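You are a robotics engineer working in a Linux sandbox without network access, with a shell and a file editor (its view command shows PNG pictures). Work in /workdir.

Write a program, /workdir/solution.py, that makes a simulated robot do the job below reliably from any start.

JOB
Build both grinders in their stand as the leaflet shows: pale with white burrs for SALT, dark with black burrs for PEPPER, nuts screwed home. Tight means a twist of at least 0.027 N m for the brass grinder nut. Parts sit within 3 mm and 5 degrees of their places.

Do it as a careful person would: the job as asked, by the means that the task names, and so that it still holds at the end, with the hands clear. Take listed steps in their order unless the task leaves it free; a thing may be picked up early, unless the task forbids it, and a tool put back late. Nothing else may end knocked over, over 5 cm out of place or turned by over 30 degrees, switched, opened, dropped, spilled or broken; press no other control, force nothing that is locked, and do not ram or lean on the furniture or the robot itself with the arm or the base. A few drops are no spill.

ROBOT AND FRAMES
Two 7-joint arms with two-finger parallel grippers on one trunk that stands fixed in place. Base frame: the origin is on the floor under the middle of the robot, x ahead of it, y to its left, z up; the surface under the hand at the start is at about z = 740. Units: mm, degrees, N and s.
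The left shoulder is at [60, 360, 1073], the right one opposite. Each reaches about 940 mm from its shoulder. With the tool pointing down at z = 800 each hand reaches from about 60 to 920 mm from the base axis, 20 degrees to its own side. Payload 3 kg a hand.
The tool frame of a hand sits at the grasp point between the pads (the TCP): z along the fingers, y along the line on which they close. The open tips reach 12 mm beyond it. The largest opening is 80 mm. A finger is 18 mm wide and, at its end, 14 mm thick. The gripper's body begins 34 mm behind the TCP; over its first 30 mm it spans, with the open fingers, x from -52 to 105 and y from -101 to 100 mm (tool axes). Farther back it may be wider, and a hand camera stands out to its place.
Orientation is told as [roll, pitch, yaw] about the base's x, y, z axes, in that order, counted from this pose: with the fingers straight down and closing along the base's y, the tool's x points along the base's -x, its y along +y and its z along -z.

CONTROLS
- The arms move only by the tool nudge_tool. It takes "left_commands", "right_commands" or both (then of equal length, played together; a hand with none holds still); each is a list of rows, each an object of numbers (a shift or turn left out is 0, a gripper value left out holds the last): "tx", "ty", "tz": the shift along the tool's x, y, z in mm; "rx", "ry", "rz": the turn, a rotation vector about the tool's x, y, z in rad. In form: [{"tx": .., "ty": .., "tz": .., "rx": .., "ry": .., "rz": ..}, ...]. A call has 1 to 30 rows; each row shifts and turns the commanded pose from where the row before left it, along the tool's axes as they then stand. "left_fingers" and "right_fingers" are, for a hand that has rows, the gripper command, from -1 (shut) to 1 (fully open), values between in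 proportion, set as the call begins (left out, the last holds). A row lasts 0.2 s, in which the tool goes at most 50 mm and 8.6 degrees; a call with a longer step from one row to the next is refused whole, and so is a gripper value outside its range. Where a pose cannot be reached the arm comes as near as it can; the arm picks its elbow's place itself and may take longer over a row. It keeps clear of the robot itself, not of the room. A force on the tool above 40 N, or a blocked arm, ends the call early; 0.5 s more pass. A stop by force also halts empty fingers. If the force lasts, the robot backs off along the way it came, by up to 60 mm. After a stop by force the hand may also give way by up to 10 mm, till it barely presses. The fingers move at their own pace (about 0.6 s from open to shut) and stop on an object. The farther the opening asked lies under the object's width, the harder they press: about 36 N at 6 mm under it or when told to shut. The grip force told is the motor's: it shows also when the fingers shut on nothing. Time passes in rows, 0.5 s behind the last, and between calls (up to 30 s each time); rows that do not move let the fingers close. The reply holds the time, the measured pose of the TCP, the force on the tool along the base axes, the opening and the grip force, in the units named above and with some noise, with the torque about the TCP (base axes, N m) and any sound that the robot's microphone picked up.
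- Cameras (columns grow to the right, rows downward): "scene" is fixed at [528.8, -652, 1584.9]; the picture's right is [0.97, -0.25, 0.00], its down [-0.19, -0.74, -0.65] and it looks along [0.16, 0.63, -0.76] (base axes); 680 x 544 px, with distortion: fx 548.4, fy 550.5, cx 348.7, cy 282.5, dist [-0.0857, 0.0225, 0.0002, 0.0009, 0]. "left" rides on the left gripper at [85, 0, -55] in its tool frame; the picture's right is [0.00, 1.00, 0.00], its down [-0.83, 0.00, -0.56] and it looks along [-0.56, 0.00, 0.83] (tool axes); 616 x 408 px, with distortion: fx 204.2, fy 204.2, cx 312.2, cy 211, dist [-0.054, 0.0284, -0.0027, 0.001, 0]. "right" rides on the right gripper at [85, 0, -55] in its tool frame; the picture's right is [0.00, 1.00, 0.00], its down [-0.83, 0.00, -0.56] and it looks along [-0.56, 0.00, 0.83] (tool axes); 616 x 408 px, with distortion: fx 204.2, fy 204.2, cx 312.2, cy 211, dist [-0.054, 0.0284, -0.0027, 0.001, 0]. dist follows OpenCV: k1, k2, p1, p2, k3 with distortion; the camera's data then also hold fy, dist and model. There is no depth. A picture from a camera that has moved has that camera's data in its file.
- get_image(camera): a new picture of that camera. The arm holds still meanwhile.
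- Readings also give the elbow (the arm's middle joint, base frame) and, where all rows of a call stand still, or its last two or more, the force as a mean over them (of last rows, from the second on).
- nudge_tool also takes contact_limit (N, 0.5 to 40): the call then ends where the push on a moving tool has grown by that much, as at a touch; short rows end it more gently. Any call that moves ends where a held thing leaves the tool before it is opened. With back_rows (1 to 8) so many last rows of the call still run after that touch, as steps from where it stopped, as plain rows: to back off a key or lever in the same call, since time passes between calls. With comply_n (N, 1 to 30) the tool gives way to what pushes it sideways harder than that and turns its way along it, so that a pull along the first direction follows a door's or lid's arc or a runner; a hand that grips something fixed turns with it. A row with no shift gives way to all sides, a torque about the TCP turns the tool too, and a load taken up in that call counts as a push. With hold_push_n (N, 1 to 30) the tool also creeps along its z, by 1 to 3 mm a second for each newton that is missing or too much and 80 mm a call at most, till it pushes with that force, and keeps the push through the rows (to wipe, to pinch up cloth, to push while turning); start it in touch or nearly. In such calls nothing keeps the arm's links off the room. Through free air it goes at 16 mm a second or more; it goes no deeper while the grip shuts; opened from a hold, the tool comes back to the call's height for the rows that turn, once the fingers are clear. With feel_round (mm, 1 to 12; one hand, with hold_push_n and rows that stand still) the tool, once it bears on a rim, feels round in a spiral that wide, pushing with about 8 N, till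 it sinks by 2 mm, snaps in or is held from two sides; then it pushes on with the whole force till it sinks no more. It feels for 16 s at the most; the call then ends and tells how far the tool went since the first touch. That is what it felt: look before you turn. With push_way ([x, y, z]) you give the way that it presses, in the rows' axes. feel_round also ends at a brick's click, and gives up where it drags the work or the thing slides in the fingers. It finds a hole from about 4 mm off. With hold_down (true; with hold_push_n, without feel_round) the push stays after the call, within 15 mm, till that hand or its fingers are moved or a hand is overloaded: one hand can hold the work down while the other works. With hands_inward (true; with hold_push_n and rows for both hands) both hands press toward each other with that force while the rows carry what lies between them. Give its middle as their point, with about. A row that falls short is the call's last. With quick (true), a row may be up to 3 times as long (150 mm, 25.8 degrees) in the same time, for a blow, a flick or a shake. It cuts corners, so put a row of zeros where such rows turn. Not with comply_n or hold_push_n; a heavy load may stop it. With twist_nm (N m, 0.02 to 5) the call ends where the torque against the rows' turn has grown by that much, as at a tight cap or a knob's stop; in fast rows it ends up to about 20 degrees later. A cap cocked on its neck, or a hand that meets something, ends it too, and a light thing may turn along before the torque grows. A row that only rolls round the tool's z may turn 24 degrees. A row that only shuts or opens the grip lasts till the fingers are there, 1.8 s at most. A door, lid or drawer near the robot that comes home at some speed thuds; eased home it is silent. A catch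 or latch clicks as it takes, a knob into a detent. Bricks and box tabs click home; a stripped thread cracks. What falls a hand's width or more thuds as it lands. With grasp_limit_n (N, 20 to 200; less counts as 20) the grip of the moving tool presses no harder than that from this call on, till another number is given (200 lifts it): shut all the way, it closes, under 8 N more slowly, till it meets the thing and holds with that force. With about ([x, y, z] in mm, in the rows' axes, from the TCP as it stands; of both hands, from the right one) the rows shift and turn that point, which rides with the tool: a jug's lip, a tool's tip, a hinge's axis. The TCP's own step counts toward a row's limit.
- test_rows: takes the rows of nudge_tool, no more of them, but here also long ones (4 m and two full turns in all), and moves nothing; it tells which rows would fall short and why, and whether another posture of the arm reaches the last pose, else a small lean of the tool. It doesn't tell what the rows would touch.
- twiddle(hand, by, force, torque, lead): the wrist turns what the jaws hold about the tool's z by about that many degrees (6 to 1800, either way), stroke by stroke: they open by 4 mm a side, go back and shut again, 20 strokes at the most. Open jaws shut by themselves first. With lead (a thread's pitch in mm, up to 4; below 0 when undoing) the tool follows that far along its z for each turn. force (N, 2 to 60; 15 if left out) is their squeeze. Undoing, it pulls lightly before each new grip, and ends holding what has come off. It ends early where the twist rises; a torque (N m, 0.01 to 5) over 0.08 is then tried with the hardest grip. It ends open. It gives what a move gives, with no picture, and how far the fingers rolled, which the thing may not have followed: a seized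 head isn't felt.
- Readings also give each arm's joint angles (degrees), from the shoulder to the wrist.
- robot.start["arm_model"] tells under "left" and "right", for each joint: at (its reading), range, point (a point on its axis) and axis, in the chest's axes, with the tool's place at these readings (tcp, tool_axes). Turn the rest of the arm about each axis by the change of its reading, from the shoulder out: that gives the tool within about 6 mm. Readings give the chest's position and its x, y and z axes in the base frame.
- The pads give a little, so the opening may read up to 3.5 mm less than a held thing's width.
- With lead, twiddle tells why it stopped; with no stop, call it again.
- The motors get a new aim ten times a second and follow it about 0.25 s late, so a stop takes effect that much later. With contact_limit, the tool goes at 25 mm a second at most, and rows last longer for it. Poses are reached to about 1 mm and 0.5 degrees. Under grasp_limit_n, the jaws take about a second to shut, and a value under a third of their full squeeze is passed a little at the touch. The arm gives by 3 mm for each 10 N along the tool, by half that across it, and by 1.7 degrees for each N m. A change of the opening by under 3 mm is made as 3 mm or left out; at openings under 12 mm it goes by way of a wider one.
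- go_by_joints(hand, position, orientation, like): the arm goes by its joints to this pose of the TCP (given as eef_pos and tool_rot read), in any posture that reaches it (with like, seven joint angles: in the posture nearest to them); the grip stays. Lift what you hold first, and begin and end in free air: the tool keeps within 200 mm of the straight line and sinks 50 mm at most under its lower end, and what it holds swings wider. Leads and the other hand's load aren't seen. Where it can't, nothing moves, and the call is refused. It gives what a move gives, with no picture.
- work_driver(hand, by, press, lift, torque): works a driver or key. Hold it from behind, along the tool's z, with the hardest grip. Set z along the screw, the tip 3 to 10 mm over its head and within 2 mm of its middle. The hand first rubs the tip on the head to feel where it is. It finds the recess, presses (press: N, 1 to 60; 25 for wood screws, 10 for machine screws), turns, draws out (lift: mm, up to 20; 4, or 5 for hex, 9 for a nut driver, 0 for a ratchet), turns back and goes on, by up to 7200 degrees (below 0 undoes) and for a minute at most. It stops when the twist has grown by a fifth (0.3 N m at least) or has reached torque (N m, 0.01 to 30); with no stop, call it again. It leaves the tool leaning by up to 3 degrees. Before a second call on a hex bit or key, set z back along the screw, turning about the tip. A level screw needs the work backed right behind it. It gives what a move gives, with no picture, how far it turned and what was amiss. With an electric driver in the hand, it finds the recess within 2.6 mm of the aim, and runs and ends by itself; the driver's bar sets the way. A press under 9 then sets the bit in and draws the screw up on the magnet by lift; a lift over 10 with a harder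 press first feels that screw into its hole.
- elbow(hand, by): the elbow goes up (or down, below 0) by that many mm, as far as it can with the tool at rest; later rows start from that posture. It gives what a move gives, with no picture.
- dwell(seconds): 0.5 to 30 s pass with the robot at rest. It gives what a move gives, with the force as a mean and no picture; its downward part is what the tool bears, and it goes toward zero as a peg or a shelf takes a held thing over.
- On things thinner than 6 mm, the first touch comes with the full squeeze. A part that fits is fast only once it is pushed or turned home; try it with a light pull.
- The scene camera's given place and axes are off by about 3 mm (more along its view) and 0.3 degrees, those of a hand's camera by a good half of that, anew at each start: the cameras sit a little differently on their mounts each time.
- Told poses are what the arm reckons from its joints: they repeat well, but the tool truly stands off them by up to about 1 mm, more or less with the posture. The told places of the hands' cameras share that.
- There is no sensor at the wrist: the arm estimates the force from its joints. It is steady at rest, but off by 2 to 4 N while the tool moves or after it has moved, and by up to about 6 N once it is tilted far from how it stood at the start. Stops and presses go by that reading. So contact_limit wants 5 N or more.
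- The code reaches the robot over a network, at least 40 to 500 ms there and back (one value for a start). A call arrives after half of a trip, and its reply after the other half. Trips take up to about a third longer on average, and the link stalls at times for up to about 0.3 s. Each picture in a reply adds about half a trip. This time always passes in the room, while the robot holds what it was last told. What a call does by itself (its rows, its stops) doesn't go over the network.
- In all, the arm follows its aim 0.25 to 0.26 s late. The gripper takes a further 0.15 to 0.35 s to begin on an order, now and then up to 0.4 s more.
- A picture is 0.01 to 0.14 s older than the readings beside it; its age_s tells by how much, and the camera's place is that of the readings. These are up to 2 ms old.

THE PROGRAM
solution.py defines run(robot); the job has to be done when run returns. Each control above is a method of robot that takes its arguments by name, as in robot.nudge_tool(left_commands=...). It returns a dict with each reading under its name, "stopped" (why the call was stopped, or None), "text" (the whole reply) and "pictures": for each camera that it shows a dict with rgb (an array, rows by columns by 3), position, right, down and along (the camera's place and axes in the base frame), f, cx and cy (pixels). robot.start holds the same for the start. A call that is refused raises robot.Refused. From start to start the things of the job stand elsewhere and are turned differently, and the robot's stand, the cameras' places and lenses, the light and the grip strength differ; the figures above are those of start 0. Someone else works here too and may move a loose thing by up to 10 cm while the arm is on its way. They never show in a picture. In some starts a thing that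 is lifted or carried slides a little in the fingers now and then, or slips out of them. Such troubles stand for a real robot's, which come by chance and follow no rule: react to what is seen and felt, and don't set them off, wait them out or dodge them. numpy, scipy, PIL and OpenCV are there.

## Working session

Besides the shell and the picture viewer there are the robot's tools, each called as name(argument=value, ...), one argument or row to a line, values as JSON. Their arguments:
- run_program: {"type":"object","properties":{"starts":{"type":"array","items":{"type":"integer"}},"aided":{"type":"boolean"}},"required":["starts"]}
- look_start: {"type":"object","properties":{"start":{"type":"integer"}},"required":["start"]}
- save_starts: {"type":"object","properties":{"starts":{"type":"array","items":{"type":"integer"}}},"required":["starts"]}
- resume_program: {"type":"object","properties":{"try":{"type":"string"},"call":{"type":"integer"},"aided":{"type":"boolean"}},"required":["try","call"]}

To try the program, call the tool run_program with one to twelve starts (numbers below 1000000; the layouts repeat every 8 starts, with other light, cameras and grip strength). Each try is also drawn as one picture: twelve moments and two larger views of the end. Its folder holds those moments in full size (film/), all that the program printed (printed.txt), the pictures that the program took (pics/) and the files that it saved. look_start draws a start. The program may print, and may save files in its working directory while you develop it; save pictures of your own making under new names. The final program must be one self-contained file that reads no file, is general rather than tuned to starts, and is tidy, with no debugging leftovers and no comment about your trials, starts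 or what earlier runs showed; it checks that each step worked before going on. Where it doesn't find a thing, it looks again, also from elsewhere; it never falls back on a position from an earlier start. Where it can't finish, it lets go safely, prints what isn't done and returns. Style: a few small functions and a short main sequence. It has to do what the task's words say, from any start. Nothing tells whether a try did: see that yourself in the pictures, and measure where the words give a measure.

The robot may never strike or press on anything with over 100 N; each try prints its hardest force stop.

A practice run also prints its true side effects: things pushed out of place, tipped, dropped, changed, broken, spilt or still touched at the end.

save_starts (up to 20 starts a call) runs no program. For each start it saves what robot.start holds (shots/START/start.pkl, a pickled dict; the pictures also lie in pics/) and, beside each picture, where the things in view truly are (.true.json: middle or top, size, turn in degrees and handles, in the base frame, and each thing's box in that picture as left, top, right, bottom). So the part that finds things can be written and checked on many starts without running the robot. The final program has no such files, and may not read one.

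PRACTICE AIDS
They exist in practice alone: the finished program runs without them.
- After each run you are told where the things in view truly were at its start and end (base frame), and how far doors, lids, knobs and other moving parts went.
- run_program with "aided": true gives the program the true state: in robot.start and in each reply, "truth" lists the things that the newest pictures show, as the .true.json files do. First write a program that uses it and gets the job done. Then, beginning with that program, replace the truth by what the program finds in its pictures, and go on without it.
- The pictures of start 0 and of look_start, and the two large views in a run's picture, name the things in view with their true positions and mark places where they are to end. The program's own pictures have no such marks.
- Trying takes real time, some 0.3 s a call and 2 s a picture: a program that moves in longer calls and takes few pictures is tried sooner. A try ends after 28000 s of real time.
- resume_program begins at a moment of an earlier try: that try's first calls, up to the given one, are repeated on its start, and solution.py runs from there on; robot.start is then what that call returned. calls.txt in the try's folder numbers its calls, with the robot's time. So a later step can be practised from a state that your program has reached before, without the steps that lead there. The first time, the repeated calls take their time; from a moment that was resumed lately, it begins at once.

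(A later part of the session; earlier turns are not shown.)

```bash
cd /workdir && wc -l dev/*.py && cat dev/see.py
```

```text
   162 dev/aided.py
   167 dev/aided2.py
   233 dev/arm.py
   157 dev/arm1.py
   204 dev/arm2.py
    89 dev/base.py
    22 dev/cal.py
    28 dev/clean.py
    12 dev/data.py
    52 dev/drops.py
    33 dev/ds.py
    13 dev/fake.py
   116 dev/fall.py
    38 dev/geo.py
    17 dev/harness.py
   593 dev/job.py
   396 dev/job1.py
   567 dev/job2.py
   587 dev/job3.py
    20 dev/k2.py
    40 dev/kin.py
    15 dev/mont.py
    94 dev/motion.py
    94 dev/motion_old.py
    69 dev/plan0.py
    33 dev/probe.py
    40 dev/prof.py
   431 dev/see.py
   234 dev/see1.py
   251 dev/see2.py
   292 dev/see3.py
    17 dev/sheet.py
     5 dev/sub.py
    14 dev/surv.py
    25 dev/sv.py
    59 dev/tail.py
  5219 total
import contextlib
import functools
import itertools
from typing import NamedTuple

import cv2
import numpy as np
from scipy.spatial.transform import Rotation

TABLE = 740.0
X, Y, Z, ROLL, PITCH, YAW = np.eye(6)


class Part(NamedTuple):
    """How a part is handled. The heights are those of its underside."""
    width: float  # where it is gripped
    tips: float  # how far above its underside the fingertips are
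    entry: float  # where it meets what it goes onto
    stop: float  # how far down a straight push takes it
    seat: float  # where it ends
    leans: tuple  # least, best and greatest lean of the hand


PARTS = {
    'foot': Part(54, 9.5, 762, 754, 754, (0, 10, 45)),
    'shaft': Part(7, 104, 770, 759, 759, (0, 25, 45)),
    'ring': Part(34, 3.5, 902, 862, 770, (0, 20, 40)),
    'spring': Part(14, 4.5, 902, 860, 785, (0, 20, 40)),
    'body': Part(50, 70, 776, 770, 770, (45, 45, 45)),
    'crown': Part(52, 9, 902, 890, 853, (0, 15, 40)),
    'nut': Part(20, 3.5, 902, 897.5, 897.5, (0, 15, 40)),
}

# For a part that has fallen over: the tilts at which it can lie, and the heights along it where it can be gripped.
RESTS = {
    'foot': (0, 90, 180), 'shaft': (60, 70, 80, 87, 94, 102), 'ring': (0, 90), 'spring': (0, 90), 'body': (0, 92, 180),
    'crown': (0, 39, 60, 90, 115, 138, 180), 'nut': (0, 46, 89, 180),
}
GRIPS = {
    'foot': (9,), 'shaft': (45, 65, 85, 105, 120), 'ring': (9, 13), 'spring': (11, 15), 'body': (10, 51, 80),
    'crown': (22,), 'nut': (8, 11),
}

# Half sections of the round parts: (radius, height), up the outside and down the bore.
PROFILE = {
    'foot': [(27, 0), (27, 16), (21, 16), (21, 22), (18, 22), (18, 16), (5, 16), (5, 0)],
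    'shaft': [(4, 0), (4, 14), (12, 14), (7.4, 29), (3.8, 29), (3.8, 131), (3, 131), (3, 142), (0, 142), (0, 0)],
    'ring': [(16.6, 0), (16.6, 18), (13.2, 18), (13.2, 0)],
    'spring': [(7, 0), (7, 22), (5.4, 22), (5.4, 0)],
    'body': [(27, 0), (27, 19), (21.5, 46), (21.5, 57), (25, 80), (24.5, 90), (12.5, 90), (12.5, 30), (23, 20), (23, 0)],
    'crown': [(11, 0), (11, 7), (20.5, 7), (26.7, 17.7), (26.7, 27), (23.8, 32), (14.4, 39), (4.5, 39), (3.7, 0)],
    'nut': [(5.5, 0), (5.5, 4.5), (9.7, 4.5), (9.7, 14.2), (5.5, 17), (0, 17), (0, 9), (3, 9), (3, 0)],
}
POCKET = [(39, 0), (39, 22), (27.5, 22), (27.5, 14), (0, 14), (0, 0)]
POCKETS = np.array([(-50, 0, 0), (50, 0, 0)])

# Colours against the table top: (lightness, warmth, yellowness).
TINT = {
    'table': (-0.15, -0.02, 0), 'stand': (0.09, 0.34, -0.01), 'block': (-0.4, 0.92, 0.04), 'steel': (0.02, 0.25, -0.03),
    'white': (0.25, 0.3, -0.01), 'black': (-1.9, -0.1, -0.02), 'dusky': (-1.15, 0.15, -0.03),
    'pale': (-0.05, 0.75, 0.05), 'dark': (-0.85, 0.65, -0.07), 'brass': (-0.2, 1.2, 0.24),
}

# How each part looks from above: rings of (inner radius, outer radius, colour).
LOOKS = {
    'foot': 2 * [[(7, 25, 'steel'), (20, 26, 'solid'), (30, 35, 'table')]],
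    'shaft': [[(0, 9, burr), (16, 22, 'block')] for burr in ('white', 'dusky')],
    'ring': [[(13, 16, 'white'), (0, 8, 'dusky'), (20, 25, 'table')], [(0, 12, 'black'), (20, 25, 'table')]],
    'spring': 2 * [[(0, 5, 'dusky'), (9, 15, 'table')]],
    'body': [[(0, 22, wood), (22, 27, 'solid'), (31, 36, 'table')] for wood in ('pale', 'dark')],
    'crown': [[(0, 22, wood), (22, 27, 'solid'), (30, 35, 'table')] for wood in ('pale', 'dark')],
    'nut': 2 * [[(0, 7, 'brass'), (13, 18, 'table')]],
}
CELL = 2.0
GRID = np.stack(np.meshgrid(np.arange(560, 1060, CELL), np.arange(-540, 540, CELL), TABLE, indexing='ij'), -1)[:, :, 0]


def turn(degrees):
    return Rotation.from_euler('z', degrees, degrees=True).as_matrix()


def slanted(heading, tilt):
    """Axes whose z is tilted toward heading. A lie is [x, y, z, heading, tilt] of a part's underside and axis."""
    return Rotation.from_euler('ZY', [heading, tilt], degrees=True).as_matrix()


def upright(place, height, heading=0):
    return np.r_[place[:2], height, heading, 0]


def size(kind):
    """Radius and height of a part."""
    return np.max(PROFILE[kind], axis=0)


def middle_of(kind, lie):
    return lie[:3] + slanted(*lie[3:])[:, 2] * size(kind)[1] / 2


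def resting(kind, spot, heading, tilt):
    """The lie of a part on the table with its middle over spot."""
    lie = np.array([0, 0, TABLE - (PROFILE[kind] @ slanted(0, abs(tilt))[2, ::2]).min(), heading, tilt])
    lie[:2] = spot[:2] - middle_of(kind, lie)[:2]
    return lie


@functools.cache
def sections(kind):
    """(radius, height) at short steps up the outside of a part."""
    outside = np.array(PROFILE[kind][:np.argmax(PROFILE[kind], axis=0)[1] + 1], float)
    return np.vstack([np.linspace(a, b, int((b - a)[1] / 6) + 2) for a, b in itertools.pairwise(outside)])


def columns(kind, lie, least=0):
    """Upright cylinders (x, y, radius, top) that cover a part, or its sections of at least this radius."""
    axes = slanted(*lie[3:])
    radius, height = sections(kind)[sections(kind)[:, 0] >= least].T
    narrow = np.maximum(radius * abs(axes[2, 2]), 3)
    side = np.linspace(-1, 1, 11)[:, None] * (radius - narrow)
    x, y, z = np.moveaxis(lie[:3] + side[..., None] * axes[:, 1] + height[:, None] * axes[:, 2], -1, 0)
    top = z + abs(axes[2, 0]) * np.sqrt(radius ** 2 - side ** 2)
    return np.unique(np.stack([x, y, narrow + 0 * x, top], -1).reshape(-1, 4).round(1), axis=0)


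def gaps(points, obstacles):
    """How far each point is from the nearest of the upright cylinders (x, y, radius, top)."""
    beside = np.hypot(points[:, :1] - obstacles[:, 0], points[:, 1:2] - obstacles[:, 1]) - obstacles[:, 2]
    return np.maximum(beside, points[:, 2:3] - obstacles[:, 3]).min(1, initial=np.inf)


def hand_boxes(opening):
    """Fingertips, finger bases, palm, fittings, camera and wrist as (low, high) corners in the tool frame."""
    gap = opening / 2
    finger = np.array([[(-10, gap, -8), (9, gap + 14, 12)], [(-11, gap + 6, -34), (11, gap + 27, -8)]])
    rest = [[(-22, -103, -65), (22, 103, -34)], [(-31, -103, -103), (31, 103, -65)], [(-52, -17, -73), (-28, 17, -37)],
            [(78, -15, -78), (110, 15, -43)], [(30, -6, -90), (80, 6, -60)], [(-45, -92, -175), (45, 92, -103)],
            [(-75, -75, -260), (75, 75, -175)]]
    return np.vstack([finger, np.sort(finger * [1, -1, 1], axis=1), rest])


class View:
    """A picture of a hand camera, with the place of the hand that took it."""

    def __init__(self, picture, tcp, axes, opening, offset):
        self.picture, self.tcp, self.axes, self.opening = picture, tcp, axes, opening
        self.eye = np.array(picture['position']) + axes @ offset
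        self.screens = []  # level discs (x, y, z, radius) that hide what lies behind them
        self.frame = np.array([picture['right'], picture['down'], picture['along']])
        image = cv2.GaussianBlur(picture['rgb'].astype(np.float32), (0, 0), 0.6) + 3
        blueness = image[..., 2] / image[..., 0]
        self.image = image / np.median(image[blueness >= np.quantile(blueness, 0.7)], axis=0)

    def project(self, points):
        p, (k1, k2, p1, p2, k3) = self.picture, self.picture['dist']
        local = (points - self.eye) @ self.frame.T
        x, y = np.moveaxis(local[..., :2] / np.maximum(local[..., 2:], 1), -1, 0)
        r2 = x * x + y * y
        bend = 1 + r2 * (k1 + r2 * (k2 + r2 * k3)) + 2 * (p1 * y + p2 * x)
        return np.stack([(x * bend + p2 * r2) * p['f'] + p['cx'], (y * bend + p1 * r2) * p['fy'] + p['cy']], -1)

    def shows(self, points):
        """Which points lie in the picture, and not behind the fingers, the palm or one of the screens."""
        pixels = self.project(points)
        seen = ((pixels > 4) & (pixels < np.array(self.image.shape[1::-1]) - 5)).all(-1)
        eye, ray = (self.eye - self.tcp) @ self.axes, (points - self.eye) @ self.axes + 1e-9
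        for low, high in hand_boxes(self.opening)[:5]:
            a, b = (low - self.opening / 40 - eye) / ray, (high + self.opening / 40 - eye) / ray
            seen &= np.minimum(a, b).max(-1).clip(0) > np.maximum(a, b).min(-1).clip(max=1)
        for *middle, radius in self.screens:
            share = (middle[2] - self.eye[2]) / (points[..., 2:] - self.eye[2])
            seen &= np.linalg.norm(self.eye + share * (points - self.eye) - middle, axis=-1) > radius
        return seen

    def colour(self, pixels):
        return cv2.remap(self.image, pixels.astype(np.float32), None, cv2.INTER_LINEAR)

    def tint(self, points):
        mix = [[1 / 3, 1, -0.5], [1 / 3, 0, 1], [1 / 3, -1, -0.5]]
        return np.log(self.colour(self.project(points)).clip(0.01)) @ mix


def likeness(tints, name):
    spread = np.add((0.45, 0.12, 0.07), 0.12 * np.abs(TINT[name]))
    return np.exp(-0.5 * (((tints - TINT[name]) / spread) ** 2).sum(-1))


def segments(*corners):
    """Edge samples (point, direction) along a chain of straight lines."""
    edges = []
    for a, b in itertools.pairwise(np.array(corners, float)):
        length = np.linalg.norm(b - a)
        along = np.arange(0.5, length, max(1.2, length / 60))[:, None] / length
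        edges.append(np.c_[a + along * (b - a), 0 * along + (b - a) / length])
    return np.vstack(edges)


def creases(profile, eye):
    """Edge samples (point, direction) on the silhouette and the sharp rims of a round part, as seen from eye."""
    shape = np.array([profile[-1], *profile, profile[0]], float)
    angle = np.linspace(0, 2 * np.pi, 72, endpoint=False)
    outward = np.c_[np.cos(angle), np.sin(angle), 0 * angle]
    around = np.cross([0, 0, 1], outward)
    points = shape[:, :1, None] * outward + shape[:, 1:, None] * [0, 0, 1]
    normal = np.cross(around, np.diff(points, axis=0))
    normal /= np.linalg.norm(normal, axis=-1, keepdims=True)
    facing = ((eye - points[:-1]) * normal).sum(-1) > 0
    sharp = (normal[1:] * normal[:-1]).sum(-1) < 0.78
    thinned = np.arange(72) % np.where(shape[1:-1, :1] < 0.4 * shape[:, 0].max(), 2, 1) == 0
    i, j = np.nonzero(thinned & ((facing[1:] != facing[:-1]) | (facing[1:] & sharp)))
    sides = [segments(*points[k + 1:k + 3, n]) for k, n in np.argwhere(facing[1:] != np.roll(facing[1:], 1, 1))]
    edges = np.vstack([np.c_[points[i + 1, j], around[j]], *sides])
    return edges[edges[:, :2].any(1)]


def outline(profiles, eye):
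    """The edge samples that eye can see of round parts on one axis."""
    edges = np.vstack([creases(profile, eye) for profile in profiles])
    solid = np.zeros((400, 80), np.uint8)
    for profile in profiles:
        cv2.fillPoly(solid, [np.int32(2 * np.array(profile) + 0.5)], 1)
    ray = eye - edges[:, :3]
    path = edges[:, :3] + np.arange(1, 90)[:, None, None] * ray / np.linalg.norm(ray, axis=1)[:, None]
    cells = np.float32(2 * np.dstack([np.hypot(path[..., 0], path[..., 1]), path[..., 2]]))
    return edges[~cv2.remap(cv2.erode(solid, np.ones((3, 3))), cells, None, cv2.INTER_NEAREST).any(0)]


def contrast(view, edges, base, moves, soft=0.25):
    """For each small move (shift, turn) of the edges about base, how plainly the picture shows each edge sample."""
    if len(edges) < 10:
        return np.zeros((len(moves), 0))
    run = view.project(base + edges[:, :3] + edges[:, 3:]) - view.project(base + edges[:, :3])
    across = 0.8 * run[:, ::-1] * [1, -1] / np.linalg.norm(run, axis=1)[:, None]
    turned = edges[:, :3] @ Rotation.from_rotvec(-moves[:, 3:], degrees=True).as_matrix()
    pixels = view.project(base + turned + moves[:, None, :3])
    step = np.linalg.norm(view.colour(pixels + across) - view.colour(pixels - across), axis=-1)
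    return step / (step + soft)


def search(score, ways, steps):
    """The best mix of the given ways, each used between -1 and 1 times, and its score."""
    grid = np.array(list(itertools.product(np.linspace(-1, 1, 2 * steps + 1), repeat=len(ways)))) @ ways
    near = np.array(list(itertools.product((0, -1, 1), repeat=len(ways)))) @ ways / steps
    best = grid[score(grid).argmax()]
    for size in 0.7 ** np.arange(2, 10):
        values = score(best + size * near)
        best = best + size * near[values.argmax()]
    return best, values.max()


def fit(views, edges_for, base, ways, steps=8):
    """The move that lays a thing's edges best on the pictures, and how well (0 to 1)."""
    models = [(view, edges_for(view.eye - base)) for view in views]
    models = [(view, edges[view.shows(base + edges[:, :3])]) for view, edges in models]

    def score(moves):
        marks = np.hstack([contrast(view, edges, base, moves) for view, edges in models])
        return marks.sum(1) / max(marks.shape[1], 40)

    return search(score, np.array(ways), steps)


def part_edges(kind, lie, eye):
    """The edge samples of a part that eye can see, both counted from the part's middle."""
    axes, half = slanted(*lie[3:]), Z * size(kind)[1] / 2
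    return (outline([PROFILE[kind]], eye @ axes + half[:3]) - half) @ np.kron(np.eye(2), axes.T)


def locate(views, kind, lie, ways, steps=8):
    """How a part lies, looked for round lie in the given ways (X is along its heading), and the fit."""
    middle, headed = middle_of(kind, lie), np.kron(np.eye(2), turn(lie[3]))
    move, quality = fit(views, functools.partial(part_edges, kind, lie), middle, ways @ headed.T, steps)
    lie = lie + np.r_[0, 0, 0, move @ YAW, move @ headed @ PITCH]
    lie[:3] += middle + move[:3] - middle_of(kind, lie)
    return lie, quality


def examine(views, kind, spot, heading):
    """Tries all the ways in which a part can rest at spot, and returns the best lie and its fit."""
    def evidence(found):
        lie, quality = found
        return (quality - 0.2) * sum(len(part_edges(kind, lie, view.eye - middle_of(kind, lie))) for view in views) ** 0.5

    length = size(kind)[1]
    turns = range(0, 360, 15) if length < 50 else (-8, 0, 8, 172, 180, 188)
    lies = [resting(kind, spot, heading + angle, tilt) for tilt in RESTS[kind] for angle in (turns if tilt % 180 else [0])]
    rough = sorted((locate(views, kind, lie, [max(7, length / 7) * X, 7 * Y, 5 * YAW], 3) for lie in lies), key=evidence)
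    slid = [locate(views, kind, lie, [np.r_[slanted(0, lie[4])[:, 2], 0, 0, 0] * length / 3], 20) for lie, _ in rough[-6:]]
    lie, quality = max((locate(views, kind, lie, [2 * X, 2 * Y, 2 * Z, 3 * PITCH, 3 * YAW], 1) for lie, _ in slid), key=evidence)
    return resting(kind, middle_of(kind, lie), 0, 0) if abs(lie[4]) < 20 else lie, quality


def camera_offset(view):
    """How far the camera sits off its told place, in the tool frame, from where it sees the finger pads."""
    pad = np.array([(8.5, 2, 9.3), (8.5, 9.5, 9.3), (8.5, 9.5, -4.8), (-10.6, 9.5, -4.8), (-10.6, 0, -4.8)])
    pad[:, 1] += view.opening / 2
    edges = np.vstack([segments(*(pad * [1, side, 1]) @ view.axes.T) for side in (1, -1)])
    move, _ = search(lambda moves: contrast(view, edges, view.tcp, moves, 0.6).mean(1), 7 * np.array([X, Y, Z]), 9)
    return -move[:3] @ view.axes


def plan_view(views, height):
    """A level cut through the things from straight above: a map for each colour, and for where there is anything."""
    layers, cells = [], GRID + (0, 0, height)
    for view in views:
        ray = cells - view.eye
        seen = view.shows(cells) & (np.hypot(ray[..., 0], ray[..., 1]) < -1.05 * ray[..., 2])
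        layers.append(np.where(seen[..., None], view.tint(cells), np.nan))
    layers = np.ma.masked_invalid(layers)
    tints, hidden = np.ma.median(layers, axis=0).filled(0), likeness(layers, 'table') < 0.3
    plan = {name: likeness(tints, name) for name in TINT}
    plan['hidden'] = hidden.mean(0).filled(0)  # the share of the pictures that do not show bare table
    plan['solid'] = 1.0 * (plan['hidden'] == 1)
    plan['table'] = 1 - plan['solid']
    return plan


def covered(obstacles, margin):
    """The map of the cells that lie within margin of the upright cylinders."""
    mask = np.zeros(GRID.shape[:2])
    for x, y, radius, _ in np.int32((obstacles + (-GRID[0, 0, 0], -GRID[0, 0, 1], margin, 0)) / CELL + 0.5).tolist():
        cv2.circle(mask, (y, x), radius, 1, -1)
    return mask


def match(plan, patches):
    """How well each cell fits the middle of a pattern of (mask, colour) patches."""
    return np.prod([cv2.filter2D(plan[tint], -1, mask / mask.sum()).clip(0) for mask, tint in patches], axis=0)


def stack_edges(kinds, eye):
    """The edge samples of a pocket of the stand with these parts in their places."""
    edges = outline([POCKET] + [np.add(PROFILE[kind], (0, PARTS[kind].seat - TABLE)) for kind in kinds], eye)
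    return edges[np.hypot(edges[:, 0], edges[:, 1]) < 30]


def shows_last(view, pocket, kinds):
    """Whether the last of these parts is in a pocket: its edges must be plainer than those that it would hide."""
    move, _ = fit([view], functools.partial(stack_edges, kinds), pocket, [2.5 * X, 2.5 * Y, 1.5 * Z], 2)
    stacks = [stack_edges(stack, view.eye - pocket) for stack in (kinds, kinds[:-1])]
    full, bare = (edges[view.shows(pocket + edges[:, :3])] for edges in stacks)
    apart = np.linalg.norm(full[:, None, :3] - bare[:, :3], axis=-1) > 0.5
    own, hidden = (contrast(view, edges, pocket, move[None]).sum() / max(len(edges), 1)
                   for edges in (full[apart.all(1)], bare[apart.all(0)]))
    say('   shows', kinds[-1], f'{own:.2f} {hidden:.2f}', '!! ABSENT' * bool(own <= max(hidden, 0.28)))  #D
    return own > max(hidden, 0.28)


def fit_stand(views, middle, yaw, built):
    """The stand's middle and direction, from its rim and from what is built in its pockets, and the fit."""
    rim = segments(*[turn(yaw) @ (105 * u, 44 * v, 22) for u, v in ((1, 1), (-1, 1), (-1, -1), (1, -1), (1, 1))])
    pockets = POCKETS @ turn(yaw).T

    def edges_for(eye):
        return np.vstack([rim] + [stack_edges(kinds, eye - at) + np.r_[at, 0, 0, 0] for kinds, at in zip(built, pockets)])

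    move, quality = fit(views, edges_for, middle, [6 * X, 6 * Y, 3 * YAW], 4)
    return middle + move[:3], yaw + move[5], quality


def find_stand(views, plan, built):
    """The stand's middle, the direction from its SALT pocket (white dot) to its PEPPER pocket, and the fit."""
    cells = np.stack(np.mgrid[-64:65, -64:65], -1) * CELL
    found = []
    for yaw in range(0, 180, 4):
        u, v = np.moveaxis(abs(cells @ turn(yaw)[:2, :2]), -1, 0)
        beyond = np.maximum(u - 105, v - 44)
        score = match(plan, [((beyond < -2) & (np.hypot(u - 50, v) > 31), 'stand'), (abs(beyond - 7) < 4, 'table')])
        found.append((score.max(), yaw, score.argmax()))
    _, yaw, cell = max(found)
    middle, yaw, _ = fit_stand(views, GRID.reshape(-1, 3)[cell], yaw, [[], []])

    def marks(yaw):
        dots = middle + np.array([[(-92, -31, 22), (92, -31, 22)]]) @ turn(yaw).T
        return np.median([view.tint(dots)[0, :, 0] @ [1, -1] for view in views if view.shows(dots).all()] or 0)

    return fit_stand(views, middle, max((yaw, yaw - 180), key=marks), built)


def nearest(views, place, count=4):
    return sorted(views, key=lambda view: np.linalg.norm(view.eye - place[:3]))[:count]


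def peaks(score, least):
    """The cells of the highest peaks of a map."""
    for _ in range(4):
        cell = np.unravel_index(score.argmax(), score.shape)
        if score[cell] > least:
            yield cell
        score = score * (np.linalg.norm(GRID - GRID[cell], axis=-1) > 25)


def seen_standing(views, plan, kind, i):
    """The likeliest places where a part stands, as (merit, lie)."""
    radius = np.hypot(*np.mgrid[-22:23, -22:23]) * CELL
    score = match(plan, [((radius >= inner) & (radius <= outer), tint) for inner, outer, tint in LOOKS[kind][i]])
    for cell in peaks(score, 0.14):
        lie = upright(GRID[cell], TABLE + 7 * (kind == 'shaft'))
        lie, quality = locate(nearest(views, lie), kind, lie, [7 * X, 7 * Y], 5)
        if quality > 0.38:
            yield quality * score[cell], lie


def seen_lying(views, plan, known, kind, i):
    """The likeliest places where a part lies, outside the map of what is known, as (merit, lie)."""
    fresh = (plan['hidden'] - known).clip(0)
    maps = {'colour': plan[LOOKS[kind][i][0][2]], 'fresh': fresh, 'free': 1 - fresh}
    cells, scores = np.mgrid[-42:43, -42:43, :1].reshape(3, -1).T * CELL, []
    for heading in range(0, 360, 6):
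        lie = resting(kind, np.zeros(2), heading, 90)
        whole, bulk = (gaps(cells, columns(kind, lie, least)).reshape(85, 85) for least in (0, size(kind)[0] / 2))
        scores.append(match(maps, [(bulk < 0, 'colour'), (whole < 0, 'fresh'), (abs(whole - 9) < 3, 'free')]))
    score, heading = np.max(scores, axis=0), 6 * np.argmax(scores, axis=0)
    for cell in peaks(score, 0.04):
        lie, quality = examine(nearest(views, GRID[cell]), kind, GRID[cell], heading[cell])
        if quality > 0.35:
            yield quality * score[cell], lie


def gone(view, kind, lie):
    """Whether the picture plainly shows bare table where a part was."""
    radius, height = max(PROFILE[kind])
    points = lie[:3] + [slanted(*lie[3:]) @ turn(angle) @ (0.7 * radius, 0, height) for angle in range(0, 360, 15)]
    ray = lie[:3] - view.eye
    plain = np.hypot(*ray[:2]) < -ray[2] and view.shows(points).all()
    return plain and (likeness(view.tint(points[None]), 'table') > 0.4).mean() > 0.65


def present(views, kind, lie, span=2):
    """Whether the pictures show a part in this lie."""
    views = nearest(views, lie)
    return locate(views, kind, lie, [span * X, span * Y, span * Z], 2)[1] > 0.33 and not gone(views[0], kind, lie)
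```

```bash
cd /workdir && cat dev/arm.py
```

```text
CLEAR = 915.0  # nothing on the table is as tall as this
HIGH = 945.0  # where an empty hand travels
ALOFT = 1110.0  # where an arm has room to change its posture
REACH = 710.0  # from shoulder to wrist


class Trouble(Exception):
    """A step did not work."""


def frame(heading, lean):
    """Tool axes with the camera on the side of heading and the fingers leaning that way."""
    return slanted(heading, -lean) * [1, -1, -1]


@functools.cache
def hand_points(opening):
    points = []
    for low, high in hand_boxes(opening):
        step = 8 + abs(high[2]) / 8
        points += itertools.product(*[np.linspace(a, b, int((b - a) / step) + 2) for a, b in zip(low, high)])
    return np.array(points)


def depth(lean):
    """How far the hand reaches below the TCP."""
    return -(hand_points(0) @ frame(0, lean)[2]).min()


def shifted(pose, x=0, y=0, z=0, heading=0):
    return pose + [x, y, z, heading, 0]


def at_height(pose, z):
    return np.r_[pose[:2], z, pose[3:]]


def row(shift, axes, ahead):
    """The row that shifts a tool with these axes by shift (base frame) and turns it to the axes ahead."""
    values = np.r_[shift @ axes, Rotation.from_matrix(axes.T @ ahead).as_rotvec()]
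    return dict(zip(('tx', 'ty', 'tz', 'rx', 'ry', 'rz'), values.tolist()))


class Arm:
    """One arm with its hand camera. A pose is [x, y, z, heading, lean] of the TCP."""

    def __init__(self, robot, side, readings):
        self.robot, self.side, self.readings = robot, side, readings
        self.sign = 1 if side == 'left' else -1
        self.shoulder = np.array([60, 360 * self.sign, 1073])
        self.home = np.array([580, 400 * self.sign, 1000, 0, 10.0])
        self.missed = []  # the poses that the hand did not get to
        picture = robot.start['pictures'][side]
        self.mount = (picture['position'] - self.read('eef_pos')) @ self.axes
        self.offset = camera_offset(View(picture, self.read('eef_pos'), self.axes, self.width, np.zeros(3)))

    def read(self, name):
        return np.array(self.readings[f'{self.side}_{name}'], float)

    @property
    def width(self):
        return float(self.read('grip_width'))

    @property
    def axes(self):
        return Rotation.from_euler('xyz', self.read('tool_rot'), degrees=True).as_matrix() * [-1, 1, -1]

    @property
    def pose(self):
        place, axes = self.read('eef_pos'), self.axes
        least = self.bearing(place) + 110 * self.sign - 180
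        heading = (np.degrees(np.arctan2(axes[0, 1], -axes[1, 1])) - least) % 360 + least
        return np.r_[place, heading, np.degrees(np.arctan2(axes[2, 0], -axes[2, 2]))]

    def bearing(self, place):
        return np.degrees(np.arctan2(place[1] - self.shoulder[1], place[0] - self.shoulder[0]))

    def facing(self, place, angle, lean):
        """The pose at place with its heading angle degrees outward of the line from the shoulder."""
        return np.r_[place[:3], self.bearing(place) + self.sign * angle, lean]

    def wrist(self, pose):
        along = frame(*pose[3:])[:, 2]
        behind = pose[:3] - 210 * along
        aside = np.cross(along, np.cross(self.shoulder - behind, along))
        return behind + 88 * aside / np.linalg.norm(aside)

    def spans(self, *poses):
        return all(np.linalg.norm(self.wrist(pose) - self.shoulder) < REACH for pose in poses)

    def room(self, pose, opening, obstacles):
        """How far hand and wrist stay from the obstacles, up to 15 mm; 0 if the pose is out of reach or too low."""
        if not self.spans(pose) or pose[2] - depth(pose[4]) < TABLE + 1:
            return 0
        near = obstacles[np.linalg.norm(obstacles[:, :2] - pose[:2], axis=1) < 240]
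        points = hand_points(round(opening)) @ frame(*pose[3:]).T + pose[:3]
        points = points[points[:, 2] < near[:, 3].max(initial=0) + 15]
        return min(gaps(points, near).min(initial=15), gaps(self.wrist(pose)[None], obstacles)[0] - 60)

    def look(self):
        reply = self.robot.get_image(camera=self.side)
        self.truth = reply.get('truth'); SHOTS[0] += 1  #D
        picture = reply['pictures'][self.side]
        return View(picture, picture['position'] - self.axes @ self.mount, self.axes, self.width, self.offset)

    def look_from(self, pose):
        """A picture from pose, or from as near to it as the hand gets."""
        with contextlib.suppress(Trouble):
            self.travel(at_height(pose, max(pose[2], HIGH)), width=80)
            if pose[2] < HIGH:
                self.play(self.rows([pose]) + [{}])
        return self.look()

    def call(self, control, **arguments):
        """Runs a control and returns why it stopped, if it did."""
        try:
            self.readings.update(getattr(self.robot, control)(**arguments))
        except self.robot.Refused as refusal:
            raise Trouble(f'{control} was refused: {refusal}') from refusal
        trace(self, control, arguments)  #D
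        stopped = self.readings['stopped'] or ''
        if 'left the tool' in stopped:
            raise Trouble(f'it slipped out of the {self.side} hand')
        return stopped

    def nudge(self, rows, width=None, **options):
        if width is not None:
            options[self.side + '_fingers'] = min(width, 80) / 40 - 1
        return self.call('nudge_tool', **{self.side + '_commands': rows}, **options)

    def play(self, rows, **options):
        for first in range(0, len(rows), 30):
            if self.nudge(rows[first:first + 30], **options):
                return

    def rows(self, path, step=40, swing=7):
        """Rows of at most step mm and swing degrees that lead through the poses of path."""
        last, axes, rows = self.pose, self.axes, []
        for goal in path:
            count = int(max(np.linalg.norm((goal - last)[:3]) / step, np.linalg.norm((goal - last)[3:]) / swing)) + 1
            for pose in np.linspace(last, goal, count + 1)[1:]:
                rows.append(row((goal - last)[:3] / count, axes, frame(*pose[3:])))
                axes = frame(*pose[3:])
            last = goal
        return rows

    def reaches(self, path):
        """Whether the hand can follow path, and has not fallen short at any of its poses before."""
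        if any(np.linalg.norm(at_height(pose - missed, 0)) < 12 for pose in path[1:] for missed in self.missed):
            return False
        try:
            return 'short' not in self.robot.test_rows(**{self.side + '_commands': self.rows(path, 900, 60)})['text']
        except self.robot.Refused:
            return False

    def can_stand(self, pose, obstacles):
        """Whether the open hand can come down to pose, well clear of the obstacles."""
        return self.room(pose, 80, obstacles) > 14 and self.reaches([at_height(self.pose, HIGH), at_height(pose, HIGH), pose])

    def move(self, goal, step=40, **options):
        for _ in range(2):
            self.play(self.rows([goal], step) + [{}], **options)
            if np.linalg.norm(self.pose - goal) < 6:
                return
        self.missed.append(goal)
        raise Trouble(f'the {self.side} hand does not get to {goal[:3].round()}')

    def settle(self, goal):
        for _ in range(4):
            self.move(goal, 20)
            if np.linalg.norm((self.pose - goal)[:2]) < 0.35:
                return

    def rise(self, height=HIGH):
        height = max(height, CLEAR + 10 + depth(self.pose[4]))
        if self.pose[2] < height - 3:
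            self.play(self.rows([at_height(self.pose, height)], 25) + [{}])
        if self.pose[2] < CLEAR + depth(self.pose[4]):
            raise Trouble(f'the {self.side} hand does not get clear')

    def travel(self, goal, **options):
        self.rise(goal[2])
        self.move(goal, 35, **options)

    def lower(self, height, step=1.5):
        """Goes straight down to height or to a light touch, and tells how far above height it is then."""
        way = height - self.pose[2]
        count = int(abs(way) / step) + 1
        self.play(count * [row(Z[:3] * way / count, self.axes, self.axes)], contact_limit=7)
        return self.pose[2] - height

    def roll_to(self, pose, roll):
        """Spins the open hand back to pose, rolled about the fingers by roll degrees."""
        axes = frame(*pose[3:]) @ turn(roll)
        angle = Rotation.from_matrix(self.axes.T @ axes).as_rotvec(degrees=True)[2]
        count = int(abs(angle) / 20) + 1
        spun = self.axes @ turn(angle)
        self.nudge(count * [{'rz': np.radians(angle) / count}] + [row((pose - self.pose)[:3], spun, axes)])

    def press(self, push, rows, **options):
        return self.nudge(rows, hold_push_n=push, push_way=(-self.axes[2]).tolist(), **options)

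    def grip(self, width, **options):
        for _ in range(2):
            self.nudge([{}], width, **options)

    def holds(self, width, slack=3.5):
        return abs(self.width - width + 1) < slack and self.read('gripper_force') > 12

    def swing_to(self, pose, joints):
        """Goes by the joints to a pose that needs another posture of the arm."""
        angles = Rotation.from_matrix(frame(*pose[3:]) * [-1, 1, -1]).as_euler('xyz', degrees=True)
        self.call('go_by_joints', hand=self.side, position=pose[:3].tolist(), orientation=angles.tolist(), like=joints)

    def swing_home(self):
        self.rise(ALOFT)
        self.swing_to(at_height(self.home, ALOFT), [0, 0, 0, 125, 0, 45, -180])

    @property
    def twisted(self):
        return abs(self.read('joint angles')[4]) > 90

    def park(self):
        """Takes the hand home, by the joints if the arm has twisted itself or does not get there otherwise."""
        with contextlib.suppress(Trouble):
            if np.linalg.norm(self.pose - self.home) > 8:
                self.travel(self.home)
        if np.linalg.norm(self.pose - self.home) > 8 or self.twisted:
            say('!! SWING HOME', self.side, self.pose, self.read('joint angles'))  #D
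            self.swing_home()
            self.move(self.home)
```

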